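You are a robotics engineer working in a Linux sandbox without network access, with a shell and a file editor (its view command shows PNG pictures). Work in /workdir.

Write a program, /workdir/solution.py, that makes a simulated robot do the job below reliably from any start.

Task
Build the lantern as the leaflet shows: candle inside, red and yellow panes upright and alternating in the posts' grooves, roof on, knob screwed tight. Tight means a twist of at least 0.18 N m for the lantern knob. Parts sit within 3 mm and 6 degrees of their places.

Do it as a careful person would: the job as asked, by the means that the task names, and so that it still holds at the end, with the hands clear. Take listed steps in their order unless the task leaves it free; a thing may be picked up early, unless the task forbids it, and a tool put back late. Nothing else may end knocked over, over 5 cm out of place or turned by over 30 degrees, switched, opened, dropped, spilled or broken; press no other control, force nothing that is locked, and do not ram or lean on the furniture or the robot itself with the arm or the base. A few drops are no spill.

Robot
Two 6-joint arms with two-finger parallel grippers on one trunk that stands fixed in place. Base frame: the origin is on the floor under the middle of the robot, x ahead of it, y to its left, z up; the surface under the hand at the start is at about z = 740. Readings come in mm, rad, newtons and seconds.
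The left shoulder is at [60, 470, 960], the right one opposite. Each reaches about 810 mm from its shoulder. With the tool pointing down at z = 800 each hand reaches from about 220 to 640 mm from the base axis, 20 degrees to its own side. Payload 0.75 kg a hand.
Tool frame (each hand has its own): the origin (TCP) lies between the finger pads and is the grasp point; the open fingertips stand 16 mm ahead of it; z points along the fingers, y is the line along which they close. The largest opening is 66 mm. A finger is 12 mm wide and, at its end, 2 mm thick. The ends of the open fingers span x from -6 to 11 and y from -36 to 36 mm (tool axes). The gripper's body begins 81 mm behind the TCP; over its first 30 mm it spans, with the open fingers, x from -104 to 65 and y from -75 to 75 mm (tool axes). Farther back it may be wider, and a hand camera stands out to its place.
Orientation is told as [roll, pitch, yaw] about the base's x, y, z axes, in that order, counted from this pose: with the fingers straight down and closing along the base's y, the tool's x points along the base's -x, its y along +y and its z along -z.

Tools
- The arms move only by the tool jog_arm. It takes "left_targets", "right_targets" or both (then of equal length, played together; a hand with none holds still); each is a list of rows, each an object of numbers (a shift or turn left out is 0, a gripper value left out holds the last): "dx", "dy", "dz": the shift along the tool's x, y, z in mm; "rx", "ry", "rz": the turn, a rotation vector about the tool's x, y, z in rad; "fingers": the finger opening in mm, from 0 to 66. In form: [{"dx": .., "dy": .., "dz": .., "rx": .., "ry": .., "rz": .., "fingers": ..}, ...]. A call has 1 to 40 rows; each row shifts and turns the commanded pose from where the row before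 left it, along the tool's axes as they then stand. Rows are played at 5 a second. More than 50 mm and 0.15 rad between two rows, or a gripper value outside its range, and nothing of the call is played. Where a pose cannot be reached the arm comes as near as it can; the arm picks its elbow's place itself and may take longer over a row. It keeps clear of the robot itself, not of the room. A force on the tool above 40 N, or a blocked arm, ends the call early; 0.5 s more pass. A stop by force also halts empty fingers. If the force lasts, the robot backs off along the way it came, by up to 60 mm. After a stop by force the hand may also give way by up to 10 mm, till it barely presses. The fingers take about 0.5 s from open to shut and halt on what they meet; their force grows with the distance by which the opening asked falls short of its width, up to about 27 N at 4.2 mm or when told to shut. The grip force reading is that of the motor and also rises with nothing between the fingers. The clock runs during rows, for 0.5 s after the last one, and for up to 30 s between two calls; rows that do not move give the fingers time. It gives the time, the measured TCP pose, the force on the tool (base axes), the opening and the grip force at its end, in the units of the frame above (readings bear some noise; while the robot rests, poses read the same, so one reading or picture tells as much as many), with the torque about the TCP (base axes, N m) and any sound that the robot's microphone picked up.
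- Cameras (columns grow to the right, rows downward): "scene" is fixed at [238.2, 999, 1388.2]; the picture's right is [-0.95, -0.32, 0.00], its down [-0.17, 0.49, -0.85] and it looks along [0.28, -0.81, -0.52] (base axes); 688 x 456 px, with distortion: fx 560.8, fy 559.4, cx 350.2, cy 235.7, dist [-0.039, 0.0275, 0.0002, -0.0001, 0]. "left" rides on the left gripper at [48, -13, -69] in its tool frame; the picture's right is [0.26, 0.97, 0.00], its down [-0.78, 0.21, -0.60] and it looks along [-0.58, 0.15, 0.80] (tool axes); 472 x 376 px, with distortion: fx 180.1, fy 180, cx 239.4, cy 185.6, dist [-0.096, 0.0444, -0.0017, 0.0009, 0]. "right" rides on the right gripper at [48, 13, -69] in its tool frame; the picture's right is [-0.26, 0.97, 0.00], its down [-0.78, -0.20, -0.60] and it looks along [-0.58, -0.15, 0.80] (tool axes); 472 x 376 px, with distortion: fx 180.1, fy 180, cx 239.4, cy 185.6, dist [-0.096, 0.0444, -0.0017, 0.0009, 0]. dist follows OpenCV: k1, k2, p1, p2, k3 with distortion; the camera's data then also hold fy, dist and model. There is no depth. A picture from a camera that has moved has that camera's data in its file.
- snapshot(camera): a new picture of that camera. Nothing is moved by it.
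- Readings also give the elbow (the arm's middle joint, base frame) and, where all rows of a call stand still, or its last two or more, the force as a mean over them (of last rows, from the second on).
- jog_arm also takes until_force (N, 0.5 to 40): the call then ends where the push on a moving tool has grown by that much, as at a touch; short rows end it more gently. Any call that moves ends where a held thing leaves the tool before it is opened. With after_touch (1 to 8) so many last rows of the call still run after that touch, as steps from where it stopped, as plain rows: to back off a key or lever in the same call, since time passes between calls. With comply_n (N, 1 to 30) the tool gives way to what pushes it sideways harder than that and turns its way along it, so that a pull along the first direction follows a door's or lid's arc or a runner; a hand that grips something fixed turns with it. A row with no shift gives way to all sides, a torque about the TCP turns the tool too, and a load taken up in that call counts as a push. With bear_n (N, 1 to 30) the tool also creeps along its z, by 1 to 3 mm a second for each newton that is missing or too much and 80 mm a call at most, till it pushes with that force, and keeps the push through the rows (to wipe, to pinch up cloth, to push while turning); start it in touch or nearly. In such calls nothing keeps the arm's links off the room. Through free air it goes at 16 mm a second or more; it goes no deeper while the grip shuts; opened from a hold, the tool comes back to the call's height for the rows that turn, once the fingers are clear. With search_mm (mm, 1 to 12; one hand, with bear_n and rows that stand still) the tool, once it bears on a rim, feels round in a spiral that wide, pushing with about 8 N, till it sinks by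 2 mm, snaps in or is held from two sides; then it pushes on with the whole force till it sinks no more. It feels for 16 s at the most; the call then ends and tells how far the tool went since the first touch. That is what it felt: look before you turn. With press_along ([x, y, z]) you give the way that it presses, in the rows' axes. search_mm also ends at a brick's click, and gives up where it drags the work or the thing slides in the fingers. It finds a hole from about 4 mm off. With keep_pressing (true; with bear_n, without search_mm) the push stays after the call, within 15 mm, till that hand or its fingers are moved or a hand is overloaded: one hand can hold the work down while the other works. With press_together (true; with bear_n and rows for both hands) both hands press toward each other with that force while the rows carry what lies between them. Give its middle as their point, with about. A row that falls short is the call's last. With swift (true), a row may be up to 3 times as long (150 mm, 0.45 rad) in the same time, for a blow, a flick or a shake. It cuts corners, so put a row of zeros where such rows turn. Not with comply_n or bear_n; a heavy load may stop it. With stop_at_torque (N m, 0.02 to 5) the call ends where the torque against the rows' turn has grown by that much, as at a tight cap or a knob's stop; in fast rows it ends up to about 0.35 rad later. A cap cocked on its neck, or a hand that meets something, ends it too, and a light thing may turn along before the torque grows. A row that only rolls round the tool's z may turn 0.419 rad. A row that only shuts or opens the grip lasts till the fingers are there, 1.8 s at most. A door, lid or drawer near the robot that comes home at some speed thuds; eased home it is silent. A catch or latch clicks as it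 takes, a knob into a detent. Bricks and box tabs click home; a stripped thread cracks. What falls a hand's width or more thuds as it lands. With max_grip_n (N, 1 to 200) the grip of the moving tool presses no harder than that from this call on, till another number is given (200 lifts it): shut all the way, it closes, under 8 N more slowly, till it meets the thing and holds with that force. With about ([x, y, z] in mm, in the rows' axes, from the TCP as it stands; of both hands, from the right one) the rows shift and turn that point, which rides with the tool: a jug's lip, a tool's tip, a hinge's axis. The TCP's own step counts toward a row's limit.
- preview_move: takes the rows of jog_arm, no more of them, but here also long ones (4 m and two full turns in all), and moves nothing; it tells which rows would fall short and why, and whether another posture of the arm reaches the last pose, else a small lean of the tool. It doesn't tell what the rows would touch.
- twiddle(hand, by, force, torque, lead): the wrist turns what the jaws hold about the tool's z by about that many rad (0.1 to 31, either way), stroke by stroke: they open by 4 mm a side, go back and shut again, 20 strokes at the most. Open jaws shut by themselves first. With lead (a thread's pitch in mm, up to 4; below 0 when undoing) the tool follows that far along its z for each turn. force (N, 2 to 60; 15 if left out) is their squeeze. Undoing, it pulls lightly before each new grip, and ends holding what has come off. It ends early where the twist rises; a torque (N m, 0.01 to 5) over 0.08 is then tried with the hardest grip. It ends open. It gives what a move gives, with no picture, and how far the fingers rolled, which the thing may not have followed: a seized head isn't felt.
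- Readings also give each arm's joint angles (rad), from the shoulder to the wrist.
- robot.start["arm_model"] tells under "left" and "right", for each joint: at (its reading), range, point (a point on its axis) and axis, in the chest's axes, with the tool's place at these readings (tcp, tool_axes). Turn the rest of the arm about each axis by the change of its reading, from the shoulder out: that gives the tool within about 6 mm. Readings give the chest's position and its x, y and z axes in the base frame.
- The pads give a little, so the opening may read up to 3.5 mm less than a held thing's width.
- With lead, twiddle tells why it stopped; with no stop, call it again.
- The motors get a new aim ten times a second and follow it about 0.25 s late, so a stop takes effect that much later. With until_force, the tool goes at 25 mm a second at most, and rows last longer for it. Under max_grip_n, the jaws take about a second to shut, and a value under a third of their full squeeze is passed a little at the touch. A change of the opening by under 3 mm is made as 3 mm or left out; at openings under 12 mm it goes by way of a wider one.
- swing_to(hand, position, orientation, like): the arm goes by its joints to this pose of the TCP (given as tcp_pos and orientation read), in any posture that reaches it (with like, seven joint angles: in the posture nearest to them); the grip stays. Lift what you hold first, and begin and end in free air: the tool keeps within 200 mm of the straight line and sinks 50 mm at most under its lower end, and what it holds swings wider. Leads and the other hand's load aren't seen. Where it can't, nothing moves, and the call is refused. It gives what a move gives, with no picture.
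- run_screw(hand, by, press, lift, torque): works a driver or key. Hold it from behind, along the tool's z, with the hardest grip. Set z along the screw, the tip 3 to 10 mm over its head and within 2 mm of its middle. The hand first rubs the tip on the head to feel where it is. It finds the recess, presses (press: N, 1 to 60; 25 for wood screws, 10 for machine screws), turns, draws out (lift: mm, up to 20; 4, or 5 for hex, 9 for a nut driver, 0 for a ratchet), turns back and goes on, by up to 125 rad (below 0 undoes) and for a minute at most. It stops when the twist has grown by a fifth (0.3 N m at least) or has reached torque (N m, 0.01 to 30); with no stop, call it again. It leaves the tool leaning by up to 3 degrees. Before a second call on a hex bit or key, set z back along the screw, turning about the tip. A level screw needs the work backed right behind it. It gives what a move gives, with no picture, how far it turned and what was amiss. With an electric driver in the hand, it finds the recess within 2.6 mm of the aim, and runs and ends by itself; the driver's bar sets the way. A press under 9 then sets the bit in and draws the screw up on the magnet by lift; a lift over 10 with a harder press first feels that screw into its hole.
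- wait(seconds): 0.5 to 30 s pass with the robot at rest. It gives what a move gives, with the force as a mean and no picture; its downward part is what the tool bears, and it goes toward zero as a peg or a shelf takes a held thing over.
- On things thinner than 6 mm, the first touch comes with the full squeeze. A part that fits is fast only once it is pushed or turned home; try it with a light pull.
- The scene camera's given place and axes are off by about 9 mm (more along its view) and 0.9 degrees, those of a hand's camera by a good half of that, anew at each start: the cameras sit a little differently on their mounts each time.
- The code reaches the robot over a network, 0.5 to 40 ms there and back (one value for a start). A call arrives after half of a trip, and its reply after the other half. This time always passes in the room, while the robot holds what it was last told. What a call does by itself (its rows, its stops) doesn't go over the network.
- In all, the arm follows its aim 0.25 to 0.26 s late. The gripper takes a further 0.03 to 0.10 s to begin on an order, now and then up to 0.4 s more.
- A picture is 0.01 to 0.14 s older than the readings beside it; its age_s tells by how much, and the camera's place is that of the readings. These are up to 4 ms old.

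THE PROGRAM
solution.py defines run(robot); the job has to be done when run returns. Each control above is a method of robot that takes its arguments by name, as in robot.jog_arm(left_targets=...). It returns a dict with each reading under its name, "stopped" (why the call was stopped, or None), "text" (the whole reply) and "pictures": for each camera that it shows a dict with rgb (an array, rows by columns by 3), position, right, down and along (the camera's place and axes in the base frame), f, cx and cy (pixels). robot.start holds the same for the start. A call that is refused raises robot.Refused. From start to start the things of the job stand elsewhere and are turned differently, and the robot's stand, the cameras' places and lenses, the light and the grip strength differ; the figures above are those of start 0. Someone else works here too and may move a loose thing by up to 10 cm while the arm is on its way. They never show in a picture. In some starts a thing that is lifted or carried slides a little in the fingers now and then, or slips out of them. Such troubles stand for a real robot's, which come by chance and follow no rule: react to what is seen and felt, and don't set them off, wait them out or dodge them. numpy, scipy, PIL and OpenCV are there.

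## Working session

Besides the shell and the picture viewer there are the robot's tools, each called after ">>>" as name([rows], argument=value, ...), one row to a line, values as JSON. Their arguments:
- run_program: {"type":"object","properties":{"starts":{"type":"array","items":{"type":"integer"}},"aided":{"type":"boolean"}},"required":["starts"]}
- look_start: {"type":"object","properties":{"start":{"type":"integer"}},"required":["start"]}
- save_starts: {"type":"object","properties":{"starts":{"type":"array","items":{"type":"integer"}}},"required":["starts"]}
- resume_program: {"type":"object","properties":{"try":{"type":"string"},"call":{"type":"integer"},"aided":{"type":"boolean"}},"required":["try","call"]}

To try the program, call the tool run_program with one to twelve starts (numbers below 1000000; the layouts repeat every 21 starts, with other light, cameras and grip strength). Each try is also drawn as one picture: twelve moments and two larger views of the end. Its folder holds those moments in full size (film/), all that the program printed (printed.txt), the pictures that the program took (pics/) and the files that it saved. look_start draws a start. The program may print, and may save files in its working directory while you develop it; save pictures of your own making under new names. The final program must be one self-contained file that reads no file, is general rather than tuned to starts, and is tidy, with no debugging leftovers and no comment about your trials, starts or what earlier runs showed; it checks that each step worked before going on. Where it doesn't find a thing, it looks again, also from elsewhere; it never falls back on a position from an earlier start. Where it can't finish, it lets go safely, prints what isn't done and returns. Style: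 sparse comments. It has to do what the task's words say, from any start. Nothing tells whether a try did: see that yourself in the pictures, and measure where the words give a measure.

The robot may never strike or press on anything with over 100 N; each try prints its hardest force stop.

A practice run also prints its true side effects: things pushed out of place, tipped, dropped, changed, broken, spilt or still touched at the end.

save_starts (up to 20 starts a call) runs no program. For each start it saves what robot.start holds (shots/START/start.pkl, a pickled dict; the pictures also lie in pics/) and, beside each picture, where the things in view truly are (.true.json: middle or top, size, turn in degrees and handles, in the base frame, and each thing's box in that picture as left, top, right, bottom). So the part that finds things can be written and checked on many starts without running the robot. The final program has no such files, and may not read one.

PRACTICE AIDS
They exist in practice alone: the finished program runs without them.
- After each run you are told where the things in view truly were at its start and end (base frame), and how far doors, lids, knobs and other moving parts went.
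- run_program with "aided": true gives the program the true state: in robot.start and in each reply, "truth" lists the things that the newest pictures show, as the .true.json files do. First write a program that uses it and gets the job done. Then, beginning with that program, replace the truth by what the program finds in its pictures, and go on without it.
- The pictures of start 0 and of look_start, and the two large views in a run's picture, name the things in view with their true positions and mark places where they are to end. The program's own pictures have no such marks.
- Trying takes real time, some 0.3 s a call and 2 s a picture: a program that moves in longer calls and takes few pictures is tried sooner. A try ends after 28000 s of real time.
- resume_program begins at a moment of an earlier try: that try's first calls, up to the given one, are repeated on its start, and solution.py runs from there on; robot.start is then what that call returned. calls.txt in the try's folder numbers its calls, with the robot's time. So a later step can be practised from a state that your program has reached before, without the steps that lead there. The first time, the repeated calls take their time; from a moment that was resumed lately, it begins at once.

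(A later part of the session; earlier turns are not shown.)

```bash
cd /workdir && ls && ls dev src && wc -l src/*.py solution.py && cat dev/mock.py
```

```text
__pycache__
dev
pics
runs
shots
solution.py
src
start0
tmp
dev:
__pycache__
an.py
an1.py
an10.py
an11.py
an12.py
an13.py
an2.py
an3.py
an4.py
an5.py
an6.py
an7.py
an8.py
an9.py
bc.py
bd.py
brief.sh
build.py
cc.py
cv1.py
cv2_.py
cv3.py
cv4.py
cv5.py
data.py
dbg.py
dc.py
dc2.py
dc3.py
dr.py
e.py
ed.py
err1.py
err2.py
err3.py
fallback_029.py
fallback_044.py
fallback_046.py
final_049.py
final_052.py
fing.py
fing2.py
fing3.py
fr1.py
fr2.py
fr3.py
g1.py
g2.py
g3.py
g4.py
g5.py
geo0.py
geo1.py
geo2.py
ins.py
jr.py
kin.py
lantern.py
lay.py
lev.py
lint.py
m10.py
m11.py
m12.py
m13.py
m14.py
m15.py
m16.py
m5.py
m6.py
m7.py
m8.py
m9.py
mb.py
mock.py
mont.py
moved.py
p_lift.py
peek.py
pic.py
plot.py
probe.py
resume.py
rp.py
sab.py
scen.py
sl.py
stat1.py
stat2.py
stat3.py
sv.py
sv2.py
t1.py
t12.py
t4.py
tr.py
v112.py
v70.py
vis.py
x.py

src:
a_geom.py
b_shapes.py
c_vision.py
d_arm.py
e_space.py
f_cell.py
f_find.py
f_finds.py
g_plans.py
h_skills.py
i_job.py
   213 src/a_geom.py
    55 src/b_shapes.py
   333 src/c_vision.py
   252 src/d_arm.py
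   169 src/e_space.py
   253 src/f_cell.py
   313 src/f_find.py
   138 src/f_finds.py
   185 src/g_plans.py
   286 src/h_skills.py
   365 src/i_job.py
  2488 solution.py
  5050 total
import os; os.environ['OMP_NUM_THREADS']=os.environ['OPENBLAS_NUM_THREADS']='1'
from dbg import *; import lay,sys,io,contextlib,traceback
class Fake:
    Refused=Exception
    def __init__(s,st): s.start=st
rows=[0]
def follow(a,path,fingers=None,**k):
    a.q=np.array(path[-1]); rows[0]+=len(path)+3
    if fingers is not None: a.opening=fingers
def grip(a,o): a.opening=o if o else a.want; rows[0]+=6
Arm.follow=follow; Arm.grip=grip; Arm.settle=lambda *a,**k:True
LN.st=LN.sp=lambda *a:None
tk=Job.take
def take(c,b,p,*a,**k): p.arm.want=p.hold.width; return tk(c,b,p,*a,**k)
Job.take=take; Job.look=Job.sight=lambda *a,**k:[]
def roll(a,x,step,**k): a.q=a.q+[0,0,0,0,0,x]; return 'torque' if k else None
Arm.roll=roll; Arm.torque=lambda a:.3+a.q[5]*9; Job.watch=lambda c,l:None
gk=Job.grip_knob
def grip_knob(c,a,r): a.want=28; c.knob.put(c.base,lift(KNOB_SEAT)); return gk(c,a,r)
Job.grip_knob=grip_knob
def one(s,jit=0):
    c=Job(Fake(pickle.load(open(f'/workdir/shots/{s}/start.pkl','rb')))); from_truth(c,lay.things(s)); rows[0]=0
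    for a in c.arms: a.q=a.joints_for(leaning((330,a.side*520,1050),0,0))
    out=io.StringIO(); t0=time.time(); res='ok'
    with contextlib.redirect_stdout(out):
        try:
            for n in range(30):
                if not c.undone(): break
                step=c.next_step()
                step()
            else: res='LOOP'
        except Trouble as e: res=f'FAIL {step.__name__} {e} @'+'/'.join(f'{f.name}' for f in traceback.extract_tb(e.__traceback__)[2:]).replace('take/take','take')
    L=out.getvalue().splitlines()
    def short(l):
        w=l.replace('[',' ').replace(']',' ').split()
        if w[0]!='fetch': return l if w[0]=='site' else ''
        n=w[1]; cost,ch=w[-5:-3]
        if (n=='post' and float(cost)<3) or (n=='pane' and float(cost)<7) or (n=='roof' and float(cost)<2): return ''
        return f"{n}:{cost}/{ch}"+(f"@{w[-3]}{w[-2]}" if float(w[-1])<760 and n!='base' else '')
    print(s,res,f'cpu{time.time()-t0:.0f} move{rows[0]/5:.0f}s |',' '.join(filter(None,map(short,L))),flush=True)
if __name__=='__main__':
    from multiprocessing import Pool
    S=[int(a) for a in sys.argv[1:]] or range(20)
    with Pool(2) as p: p.map(one,S,1)
```

```bash
cd /workdir && cat src/f_cell.py src/h_skills.py
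```

```text
# ---------------------------------------------------------------- the work place

ON_TABLE = np.array([1, 1, 0, 0, 0, .007])
IN_HAND, SLIDING = np.array([[.8, .15, .8, .005, .02, .01], [5, 2, 5, 2, 5, 2]])
SEATED = np.array([.2, .2, .2, .006, .006, .015])


class Cell:
    """The robot and everything on the table."""

    def __init__(self, robot):
        self.robot, self.belief = robot, Belief()
        self.left, self.right = self.arms = [Arm(robot, self.belief, name) for name in ('left', 'right')]
        self.overview = View(robot.start['pictures']['scene'])
        self.scene = Camera(self.belief, 'scene', None, self.overview.told, [7, 7, 12, .014, .014, .014])
        self.bodies, self.span, self.tried, self.alarms, self.mishaps = [], None, [], [], Counter()
        self.base, self.roof = self.body('base', BASE), self.body('roof', ROOF)
        self.candle, self.knob = self.body('candle', CANDLE), self.body('knob', KNOB)
        self.post_rack, self.pane_rack = self.body('post rack', POST_RACK), self.body('pane rack', PANE_RACK)
        self.posts = [self.body(f'post {k}', POST) for k in range(6)]
        self.panes = [self.body(f'pane {k}', PANES[ANY]) for k in range(6)]
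        for post, (x, y) in zip(self.posts, grid((25, -25), (-55, 0, 55))):
            post.put(self.post_rack, tf((x, y, 22)), [.2, .2, 0, .005, .005, .02])
        for pane, (y, x) in zip(self.panes, grid((-32, 32), (-93, 0, 93))):
            pane.put(self.pane_rack, tf((x, y, 8), rx(.052)), [.4, .3, 0, .012, .002, .005])

    def body(self, name, shape):
        self.bodies.append(Body(self.belief, name, shape))
        return self.bodies[-1]

    def placed(self):
        return [b for b in self.bodies if b.root().seat is not None]

    def scene_without(self, body):
        return [(b.shape, b.pose()) for b in self.placed() if body not in (b, b.root())]

    def other(self, arm):
        return self.right if arm is self.left else self.left

    def held(self, arm):
        return next((b for b in self.bodies if b.holder is arm), None)

    def bulk(self, body, frame):
        """The points of a thing and of what it bears, in a frame."""
        return np.vstack([np.zeros((0, 3))] + [apply(inv(frame) @ b.pose(), b.shape.points)
                                               for b in self.placed() if body in (b, b.root())])

    @contextmanager
    def supposing(self, places):
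        """Lets things be elsewhere for a while: places maps each to its (holder, seat)."""
        before = {body: (body.holder, body.seat) for body in places}
        try:
            for body, (holder, seat) in places.items():
                body.holder, body.seat = holder, seat @ inv(body.local()) @ body.seat
            yield
        finally:
            for body, (holder, seat) in before.items():
                body.holder, body.seat = holder, seat

    def reach(self, arm, xy):
        return norm(np.asarray(xy)[..., :2] - arm.shoulder[:2])

    def wall(self):
        """Behind the parts stand the leaflet and the stores."""
        return self.span[1, 0] + 60

    def within_bounds(self, X):
        """Which points are over the part of the table that is in use."""
        low, high = self.span + [[-50, -150], [90, 200]]
        return ((X[..., :2] > low) & (X[..., :2] < high)).all(-1)

    def over_table(self, eye, X):
        """Which points have the table behind them as seen from an eye."""
        rays = X - eye
        return self.within_bounds(X + rays * (TABLE_Z - X[..., 2:]) / np.minimum(rays[..., 2:], -1e-3))

    def brink(self, X):
        """From 0 to 1, how easily a thing that is held at these points would fall past the table's front edge."""
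        return np.clip((self.span[0, 0] + 80 - X[..., 0]) / 110, 0, 1)

    def floor_gaps(self, points, ignore):
        """How far points on the table are from the things that stand on it."""
        gaps = np.full(points.shape[:-1], 500.0)
        for body in self.placed():
            if body.holder is None and body not in ignore:
                sides = ConvexHull(apply(body.pose(), body.shape.corners)[:, :2]).equations
                gaps = np.minimum(gaps, (points @ sides[:, :2].T + sides[:, 2]).max(-1))
        return gaps

    def picture(self, camera):
        view = View(self.robot.snapshot(camera=camera.name)['pictures'][camera.name])
        view.camera, view.reading, view.T = camera, camera.arm and camera.arm.reply, camera.pose()
        return view

    def mask_hands(self, view):
        for arm in self.arms:
            if arm is view.camera.arm:
                view.hide([(FINGERS[side], arm.pose() @ tf((0, side * arm.opening / 2, 0))) for side in (1, -1)])
            else:
                view.hide_balls(arm.balls(arm.q, arm.pose(), arm.opening))

    def find_fingers(self, arm, view):
        for side, tip in arm.tips.items():
            tip.put(arm, tf((0, side * arm.opening / 2, 0)), [0, .1, 0, 0, 0, 0])
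        absorb(self.belief, view, arm.camera, arm.tips.values(), [])

    def take_in(self, view, bodies=None):
        """Learns from a picture, which may be an earlier one."""
        arm = view.camera.arm
        now = arm and arm.reply
        for body in self.bodies:
            body.fit, body.points = 0.0, 0
        if view.reading is not now:
            arm.read(view.reading)
        absorb(self.belief, view, view.camera, self.placed() if bodies is None else bodies, self.placed())
        if view.reading is not now:
            arm.read(now)
        return view

    def look(self, arm, bodies=None, fingers=False):
        view = self.picture(arm.camera)
        if fingers:
            self.find_fingers(arm, view)
        self.mask_hands(view)
        self.belief.loosen(arm.name + ' zeros', [3e-4] * 6)
        return self.take_in(view, bodies)

    def look_around(self, bodies=None):
        view = self.picture(self.scene)
        self.mask_hands(view)
        return self.take_in(view, bodies)

    def doubt(self, body, scale=1.0):
        """Allows for the thing having shifted since it was last seen."""
        root = body.root()
        if root.holder is None:
            root.loosen(ON_TABLE * scale, tf(root.middle()))
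        else:
            root.loosen(IN_HAND * np.minimum(scale, SLIDING), root.holder.pose() @ tf(PINCH))

    def showing(self, root):
        """How well, and at how many points, a thing and all that it bears fit the last picture."""
        family = [b for b in self.placed() if root in (b, b.root())]
        points = sum(b.points for b in family)
        return sum(b.fit * b.points for b in family) / max(points, 1), points

    def bears_out(self, view, body, least):
        view.T = view.camera.pose()
        outline = Outline(view, body.shape, body.pose(), self.scene_without(body))
        if len(outline) < 15:
            return False
        outline.match(view, 1.5)
        print('    bears', view.camera.name, len(outline), round(outline.fit(view, body.pose()), 2))  #dev
        return outline.fit(view, body.pose()) > least

    def sight(self, arm, *bodies, scale=1.0, without=None, aside=False):
        """Measures things in a new picture, and aside in one of the scene camera too.

        It allows for a small shift or, if that fits clearly better, for a larger one."""
        views = [self.look_around([]), self.look(arm, [])] if aside else [self.look(arm, [])]
        belief, x, P, tries = self.belief, self.belief.x, self.belief.P, []
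        for wider in (scale, 5):
            belief.x, belief.P, fits = x.copy(), P.copy(), []
            for body in bodies:
                self.doubt(body, wider)
            for view in views:
                self.take_in(view, [b for b in self.placed() if b is not without])
                fits += [(fit, min(points, 40)) for fit, points in (self.showing(b.root()) for b in bodies) if points >= 10]
            fits, weights = zip(*fits or [(1, 1)])
            worth = np.average(fits, weights=weights) - .12 * len(tries)
            tries.append((worth, belief.x, belief.P, {b: (b.fit, b.points) for b in self.bodies}))
            print('    sight', [b.name for b in bodies], wider, np.round(fits, 2)) if len(tries) > 1 or worth < .75 or aside else None  #dev
            if worth > .75:
                break
        _, belief.x, belief.P, fits = max(tries, key=first)
        for body in self.bodies:
            body.fit, body.points = fits[body]
        for body in [*(b.root() for b in bodies), *bodies]:
            fit, points = self.showing(body)
            least = .55 if body.holder is None and body in (self.candle, self.knob) else .3
            if fit < least and points >= 25 and body.root().holder is None:
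                raise Lost(body)
        return views

    def watch(self, latest):
        """Checks in the scene camera that nothing has been moved, and that the latest pane has not spread the posts."""
        x, P = self.belief.x.copy(), self.belief.P.copy()
        things = [b for b in self.bodies if b.holder is None]
        for body in things:
            self.doubt(body, 2)
        self.look_around([b for b in self.placed() if b not in self.panes])
        self.belief.x, self.belief.P = x, P
        print('    watch', ' '.join(f'{b.name[:6]}:{self.showing(b)[0]:.2f}/{self.showing(b)[1]}' for b in things), [f'{b.name}:{b.fit:.2f}/{b.points}' for b in self.bodies if b.points >= 10 and b.fit < .5])  #dev
        for body in things:
            fit, points = self.showing(body)
            if fit < .55 and points >= 25 and all(norm(body.middle() - place) > 12 for place in self.alarms):
                self.alarms.append(body.middle())
                raise Lost(body)
        if latest in self.panes and latest.holder is self.base and any(p.fit < .35 and p.points >= 20 for p in self.posts):
            raise Lost(latest)

    def wedged(self, pane, views):
        """Whether, by all looks so far, a pane pushes one of its posts aside, as it does when it has missed the groove."""
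        x, P = self.belief.x.copy(), self.belief.P.copy()
        posts = sorted(self.posts, key=lambda post: norm(post.middle() - pane.middle()))[:2]
        for post in posts:
            post.loosen([0, 0, 0, .035, .035, .05], post.pose())
        for view in views:
            self.take_in(view, [b for b in self.placed() if b not in self.panes])
        leans = [POST_TOP * post.pose()[:2, 2] @ unit((post.middle() - pane.middle())[:2]) for post in posts if post.seen()]
        print('    lean', np.round(leans, 1))  #dev
        self.belief.x, self.belief.P = x, P
        pane.leans += sorted(leans)[-1:]
        return np.median(pane.leans or [0]) > 4.2

    def in_seat(self, body, seat):
        off = (body.local() - seat)[:3, 3] * [1, 1, .4 if body is self.knob else 1]
        return norm(off) < (2.6 if body is self.roof else 4)

    def park(self, arm):
        T = leaning((330, arm.side * 520, 1050), 0, 0)
        if norm(arm.pose()[:3, 3] - T[:3, 3]) > 40:
            self.go(arm, T, make_way=False)

    def stand_back(self):
        """Parks the empty hands; one may have to wait for the other."""
        for arm in (self.left, self.right, self.left):
            with suppress(*SETBACKS, self.robot.Refused):
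                if self.held(arm) is None:
                    self.park(arm)

    def go(self, arm, T, opening=None, level=False, make_way=True):
        load, arm.laden = self.bulk(self.held(arm), arm.pose()), self.base.holder is arm
        route, goal = Route(Space(self, arm), max(opening or 0, arm.opening), load, level), arm.joints_for(T)
        way = route.find(arm.q, goal, 40 if make_way else 300) if route.room(goal) > 0 or not make_way else None
        if way is not None:
            return self.moved(arm, arm.follow(route.pace(way), opening))
        if not make_way:
            raise Trouble(f'the {arm.name} arm finds no free way')
        if self.held(self.other(arm)) is None:
            self.park(self.other(arm))
        self.go(arm, T, opening, level, False)

    def move(self, arm, *poses, step=15, learn=.3):
        arm.laden = self.base.holder is arm
        self.moved(arm, arm.move(poses, step, learn=learn))

    def moved(self, arm, stopped):
        body = self.held(arm)
        if body and not body.grasp.hold.fits(arm.opening):
            raise Lost(body)
        if stopped:
            raise Trouble(f'the {arm.name} arm was stopped: {stopped}')
# ---------------------------------------------------------------- taking and placing

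SEARCH = [(0, 0), (0, 0), (0, 1.5), (0, -1.5), (1.5, 0), (-1.5, 0), (0, 0)]
NEAR_HOME = 55
DISPLAYS = grid(*[np.arange(-250, 251, 50)] * 2, (-100, -50, 0, 60), *[(0, -.6, .6)] * 2, (0, -.7, .7, -1.4, 1.4))


class Hands(Planner):
    plan = None

    def take(self, body, grasp):
        arm, hold = grasp.arm, grasp.hold

        def back(distance):
            return body.pose() @ grasp.spin @ hold.pose @ lift(-distance)

        self.go(arm, back(50), hold.opening)
        self.sight(arm, body.root())
        self.move(arm, back(24))
        self.sight(arm, body.root())
        if hold.width > 55:
            # There is little room between the fingers, and little height to grip.
            self.move(arm, back(9), step=6)
            self.sight(arm, body)
            arm.settle(back(7), PINCH, .7)
            self.move(arm, back(-2.5), step=4, learn=0)
        else:
            self.move(arm, back(0), step=9)
            arm.settle(back(0), PINCH, 1.2)
        st(arm, 'at ' + body.name, back(0))  #dev
        arm.grip(0)
        st(arm, 'shut', back(0))  #dev
        if not hold.fits(arm.opening):
            raise Trouble(f'the fingers did not close on the {body.name}') if body.holder in self.arms else Lost(body)
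        if body.holder not in self.arms:
            body.home = body.holder, body.seat
        off = inv(back(0) @ tf(PINCH)) @ arm.pose() @ tf(PINCH)
        off = tf(off[:3, 3] * [1, 0, 1], ry(rv(off[:3, :3])[1]))
        body.put(arm, inv(hold.pose @ tf(PINCH) @ off @ tf(-PINCH)))
        body.grasp, body.shape = Grasp(arm, hold, np.eye(4)), CANDLE if body is self.candle else body.shape
        self.doubt(body)

    def way_out(self, body):
        """How far a thing has to be lifted straight up."""
        X = apply(inv(self.base.pose()) @ body.pose(), body.shape.corners)
        off_centre = norm(X.mean(0)[:2])
        top = ROD_TOP if off_centre < 8 else DECK + POST_TOP if off_centre < POST_RING and body in self.panes else 0
        return max(25, top + 15 - X[:, 2].min())

    def way_in(self, arm):
        """The nearest pose to which the gripped base can slide, and at which the arm has the strength to lift it."""
        here, grip, space = self.base.pose(), inv(self.base.local()), Space(self, arm)
        slides = grid(*[np.arange(-150, 151, 10)] * 2, (-.5, -.25, 0, .25, .5))
        ends = np.array([tf((x, y, 0)) @ here @ turn(rz(spin)) for x, y, spin in slides])
        costs = arm.overreach(ends @ grip) + norm(slides * [1, 1, 100]) / 8 + 2 * strain(arm.solve(ends @ grip))
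        for k in takewhile(lambda k: slides[k].any(), np.argsort(costs)):
            way = np.array([between(here, ends[k], share) for share in np.linspace(0, 1, 7)])
            gaps = self.floor_gaps(np.array([apply(T, BASE.points)[:, :2] for T in way]), [self.base]).min(1)
            free = ends[k, 0, 3] > self.span[0, 0] + 45 and space.room(ends[k] @ grip, HAND_BALLS) > -5
            if free and gaps.min() >= min(gaps[0], 14) and strain(arm.solve(way @ grip)).max() < np.inf:
                print('site skim', arm.overreach(arm.pose()).round(), arm.overreach(ends[k] @ grip).round(), slides[k], grip[2, 3].round())  #dev
                return ends[k]
        return None

    def draw_in(self, arm):
        base, end = self.base, self.way_in(arm)
        if end is None:
            return
        spin = yaw_of(inv(base.pose()) @ end)
        self.moved(arm, arm.move([end @ inv(base.local())], 8, learn=0))
        # The round rod turns in the fingers.
        base.put(arm, base.local() @ turn(rz(-.7 * spin)), [0, 0, 0, 0, 0, .12])
        self.sight(arm, base, scale=2)
        print('   slid', (self.belief['base'] * [1, 1, 1, 57, 57, 57]).round(1), base.fit)  #dev
        self.note_hold(base)

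    def note_hold(self, body):
        """Lets later plans reckon with how a thing really sits in the fingers."""
        body.grasp.hold = copy(body.grasp.hold)
        body.grasp.hold.pose = inv(body.local())

    def fetch(self, plan):
        """Picks a thing up and passes it on until the last hand of the plan has it."""
        body, arm, self.plan = plan.body, plan.grasps[0].arm, plan
        print('fetch', body.name, f'{plan.cost:.1f}', '>'.join(f'{g.arm.name[0]}{g.hold.tilt}' for g in plan.grasps), plan.target[:3, 3].round())  #dev
        if len(plan.grasps) == 1:
            self.park(self.other(arm))
        if body.holder is not arm:
            height = 25 if body is self.base else self.way_out(body)
            self.take(body, plan.grasps[0])
            if body is self.base:
                self.draw_in(arm)
            self.move(arm, lift(height) @ arm.pose(), step=8, learn=0)
            if body in self.posts + self.panes and within_limits(arm.solve(lift(20) @ arm.pose())):
                # It has to clear its rack even if it has slid in the fingers.
                self.move(arm, lift(20) @ arm.pose(), step=8, learn=0)
        for grasp in plan.grasps[1:]:
            self.go(arm, grasp.meeting @ inv(body.local()))
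            self.sight(arm, body)
            self.take(body, grasp)
            self.withdraw(arm, 55)
            arm = grasp.arm
        return arm

    def withdraw(self, arm, distance=35):
        arm.grip(min(arm.opening + 14, 66))
        for T in (arm.pose() @ lift(-distance), lift(distance) @ arm.pose(), arm.pose() @ lift(-20)):
            with suppress(Trouble):
                return self.move(arm, T, step=12)

    def set_down(self, arm, T, level=False):
        body = self.held(arm)
        self.go(arm, lift(30) @ T @ inv(body.local()), level=level)
        self.sight(arm, body)
        self.move(arm, lift(-9 if arm.laden else -1) @ T @ inv(body.local()), step=5, learn=0)
        body.put(None, T)
        self.doubt(body, 2)
        self.withdraw(arm)
        self.sight(arm, body)

    def drag(self, body):
        """Presses the fingertips on a fallen part and slides it toward a place where a hand can take it."""
        X, middle, options, ways, costs = apply(body.pose(), body.shape.points), body.middle(), [], [], []
        top = middle + UP * (200 - cast([(body.shape, body.pose())], middle + 200 * UP, -UP[None])[0][0])
        touches = [[leaning(top + 2.5 * UP, heading, tilt * share) @ tf(-TIP) for share in (1, ease)]
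                   for heading, tilt, ease in grid(circle(24), np.radians([0, -20, 20, -35, 40, -48, 48, 55]), (1, .7))]
        for way, length in product(ring(1, 12), (50, 100, 150)):
            path = X[:, :2] + np.linspace(0, length, 8)[:, None, None] * way
            gaps = self.floor_gaps(path, [body]).min(1)
            if gaps[1:].min() > min(gaps[0], 4) and (path[-1].min(0) > self.span[0] - 10).all():
                reach = min(self.reach(arm, middle[:2] + length * way) for arm in self.arms)
                for G, E in touches:
                    E = tf((*length * way, 0)) @ E
                    ways.append([lift(35) @ G, G, E, lift(35) @ E])
                    costs.append(max(reach - 500, 0) / 8 + max(60 - gaps[-1], 0) / 8 + length / 100)
        for arm in self.arms if ways else ():
            ranked = Space(self, arm, [body], alone=True).ranked(np.array(ways), 0, np.array(costs))
            options += [(cost, arm, ways[k]) for cost, k in islice(ranked, 1)]
        if not options:
            raise Trouble(f'the {body.name} lies out of reach')
        _, arm, (before, start, end, after) = min(options, key=first)
        print('drag', body.name, arm.name, start[:3, 3].round(), end[:3, 3].round(), np.degrees(lean_of(start)).round())  #dev
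        self.park(self.other(arm))
        self.go(arm, before, 40)
        self.sight(arm, body)
        start, end = (tf(body.middle() - middle - 8 * UP) @ G for G in (start, end))
        arm.grip(0)
        self.move(arm, start, step=6, learn=0)
        self.moved(arm, arm.move([end], 6, learn=0, bear_n=5, press_along=(-arm.pose()[2, :3]).tolist()))
        self.move(arm, after, step=9)
        body.put(None, tf(end[:3, 3] - start[:3, 3]) @ body.pose())
        raise Lost(body)

    def display(self, arm, G):
        """A tool pose close to G at which the hand's camera and the scene camera both see the held thing well."""
        body, space, best = self.held(arm), Space(self, arm), (np.inf, G)
        scene, load = self.scene_without(body) + [(STAND, np.eye(4))], self.bulk(body, arm.pose())
        around = apply(body.local(), body.shape.corners[:, None] + grid(*[(-9, 9)] * 3)).reshape(-1, 3)
        changes = DISPLAYS if body in self.panes else DISPLAYS[~DISPLAYS[:, 3:].any(1)]
        poses = np.tile(G, (len(changes), 1, 1))
        poses[:, :3, :3] = Rotation.from_rotvec(changes[:, 3:]).as_matrix() @ G[:3, :3]
        poses[:, :3, 3] += changes[:, :3]
        places, postures = poses[:, :3, 3], arm.solve(poses)
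        X = around[::len(around) // 50 | 1] @ poses[:, :3, :3].swapaxes(1, 2) + places[:, None]
        eyes, far = (poses @ arm.camera.mount)[:, None, :3, 3], self.overview.T[:3, 3]
        costs = (norm(changes / [250, 250, 250, 1.5, 1.5, 2]) + .6 * self.brink(places) + np.where(strain(postures) < 4, 0, np.inf)
                 + .5 * sum(norm(places - place) < 75 for place in body.shown_at)
                 + 1.5 * (2 - self.over_table(eyes, X).mean(1) - self.over_table(far, X).mean(1))
                 + 4 * np.maximum(.6 - np.abs((unit(places - far) * poses[:, :3, 1]).sum(1)), 0) * (body in self.panes))
        for k in takewhile(lambda k: costs[k] < best[0], np.argsort(costs)[:3000]):
            B = arm.balls(postures[k], poses[k], arm.opening, load)
            cost = costs[k] + 5 * max(.8 - self.overview.sees_past(np.vstack([B[B[:, 3] > 0], space.other]), X[k]).mean(), 0)
            if cost < best[0] and space.gaps(B).min() > 15:
                for weight, eye in ((6, eyes[k, 0]), (2, far)):
                    cost += weight * (cast(scene, eye, X[k] - eye)[0] < 1e8).mean()
                best = min(best, (cost, poses[k]), key=first)
        body.shown_at.append(best[1][:3, 3])
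        print('    shown', body.name, (best[1] - G)[:3, 3].round(), rv((best[1] @ inv(G))[:3, :3]).round(1), round(best[0], 1))  #dev
        return best[1]

    def inspect(self, arm, G):
        """Measures how the held thing sits in the fingers."""
        body = self.held(arm)
        for _ in range(3):
            self.go(arm, self.display(arm, G))
            views = self.sight(arm, body, scale=min(len(body.shown_at), 2), aside=True)
            if self.bears_out(views[0], body, .7) and self.bears_out(views[1], body, .5):
                break
        return views

    def find_front(self, arm):
        """Shows a post that has tumbled to the cameras from all sides, to tell which of its faces is the gold one."""
        post, gold = self.held(arm), np.zeros(6)
        headings = [leaning((400, arm.side * 200, 1050), heading, 0) for heading in arm.side * np.array([0, -2, 1.6, -1])]
        for G in headings:
            gold += gold_faces(self.inspect(arm, G), post)
            print('    gold', gold.round(2))  #dev
            if np.diff(np.sort(gold))[-1] > .35 and gold.max() > .15:
                break
        post.put(arm, post.local() @ turns(6)[gold.argmax()])
        self.doubt(post)
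        post.grasp.hold = min(POST_HANDLING.holds, key=lambda hold: norm(rv((post.local() @ hold.pose)[:3, :3])))
        post.tumbled = False

    def offset(self, body, seat):
        """Where the end of a part that goes in first is from its place in a seat."""
        tip = np.array([0, 0, -TENON if body in self.posts else 0])
        return apply(inv(self.base.pose() @ seat) @ body.pose(), tip) - tip

    def push_home(self, arm, seat, entry):
        """Lowers the held part into its seat in the base; it begins to engage at the height entry."""
        body = self.held(arm)
        slender = body in self.posts + self.panes
        # The roof's hole narrows in its boss.
        stages = (entry - 6, entry - 12, *(23, 12) * (body is self.roof), *[entry - 26] * (body in self.panes))

        def tool(height, shift=(0, 0)):
            return self.base.pose() @ seat @ tf((*shift, height)) @ inv(body.local())

        def sinks(height, shift):
            for more in (0, 4, 8):
                self.move(arm, tool(height - more, shift), step=2.5, learn=0)
                if body is self.knob and self.offset(body, seat)[2] > height + 3:
                    for angle in np.copysign(1.5, arm.q[5]) * np.array([-1, 1]):
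                        self.moved(arm, arm.roll(angle, .2))
                sp(self, body, seat, 'tried')  #dev
                *aside, lag = self.offset(body, seat) - [*shift, height]
                if lag < 3 or norm(aside) > 4 or arm.push() > 6.5:
                    break
            return lag < 3 and norm(aside) < 4 and not (body in self.panes and arm.push() > 6.5)

        for shift in SEARCH:
            if slender:
                self.inspect(arm, tool(entry + 20))
                sp(self, body, seat, 'inspected')  #dev
            self.go(arm, tool(entry + 20), level=body is self.roof)
            for attempt in range(3):
                self.sight(arm, self.base, *[body] * (not slender), scale=.1 if attempt else 1,
                           without=slender and body, aside=body is self.roof)
                self.move(arm, *[tool(entry + 18, shift)] * (attempt > 0), tool(entry + 6, shift), step=6, learn=.6)
                sp(self, body, seat, f'over {shift}')  #dev
                if norm(self.offset(body, seat)[:2] - shift) < 1.3:
                    break
            if all(sinks(height, shift) for height in stages if height > 0):
                break
            self.move(arm, tool(entry + 20, shift), step=6, learn=0)
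        else:
            raise Trouble(f'the {body.name} does not go in')
        goals = ((-3, 3), (-8, 5.5))
        if body in self.panes:
            # A pane slides the last bit by itself, so the fingers can stay off the posts.
            space = Space(self, arm)
            height = next((h for h in range(3, 21, 3) if space.room(tool(h), hand_balls(arm.opening + 14)) > 3.5), 21)
            goals = ((height, 28),)
        for height, enough in goals:
            self.move(arm, tool(height), step=9, learn=0)
            sp(self, body, seat, 'home')  #dev
            *aside, height = self.offset(body, seat)
            if height < enough and norm(aside) < 7:
                return
        raise Trouble(f'the {body.name} sticks')

    def insert(self, arm, seat, entry):
        body = self.held(arm)
        try:
            self.push_home(arm, seat, entry)
        except Trouble:
            *aside, height = self.offset(body, seat)
            if body.missing and norm([*aside, height]) < NEAR_HOME:
                body.home = self.base, seat
            if norm(aside) > 8 or height > entry + 5:
                raise
            if not body.missing:
                self.move(arm, lift(entry + 15 - height) @ arm.pose(), step=6, learn=0)
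                raise
            # It has slipped from the fingers over its seat, and may well have slid home.
            body.missing = False
        body.put(self.base, seat, SEATED * 8)
        body.leans = []
        self.withdraw(arm)
        views = self.sight(arm, body)
        print('   seated', body.name, self.offset(body, seat).round(1), f'{body.fit:.2f}/{body.points}')  #dev
        askew = body.seen() and not self.in_seat(body, seat) and body is not self.knob
        if askew or body in self.panes and (not body.seen() or self.wedged(body, views)):
            raise Lost(body)
        body.put(self.base, seat, SEATED)
```

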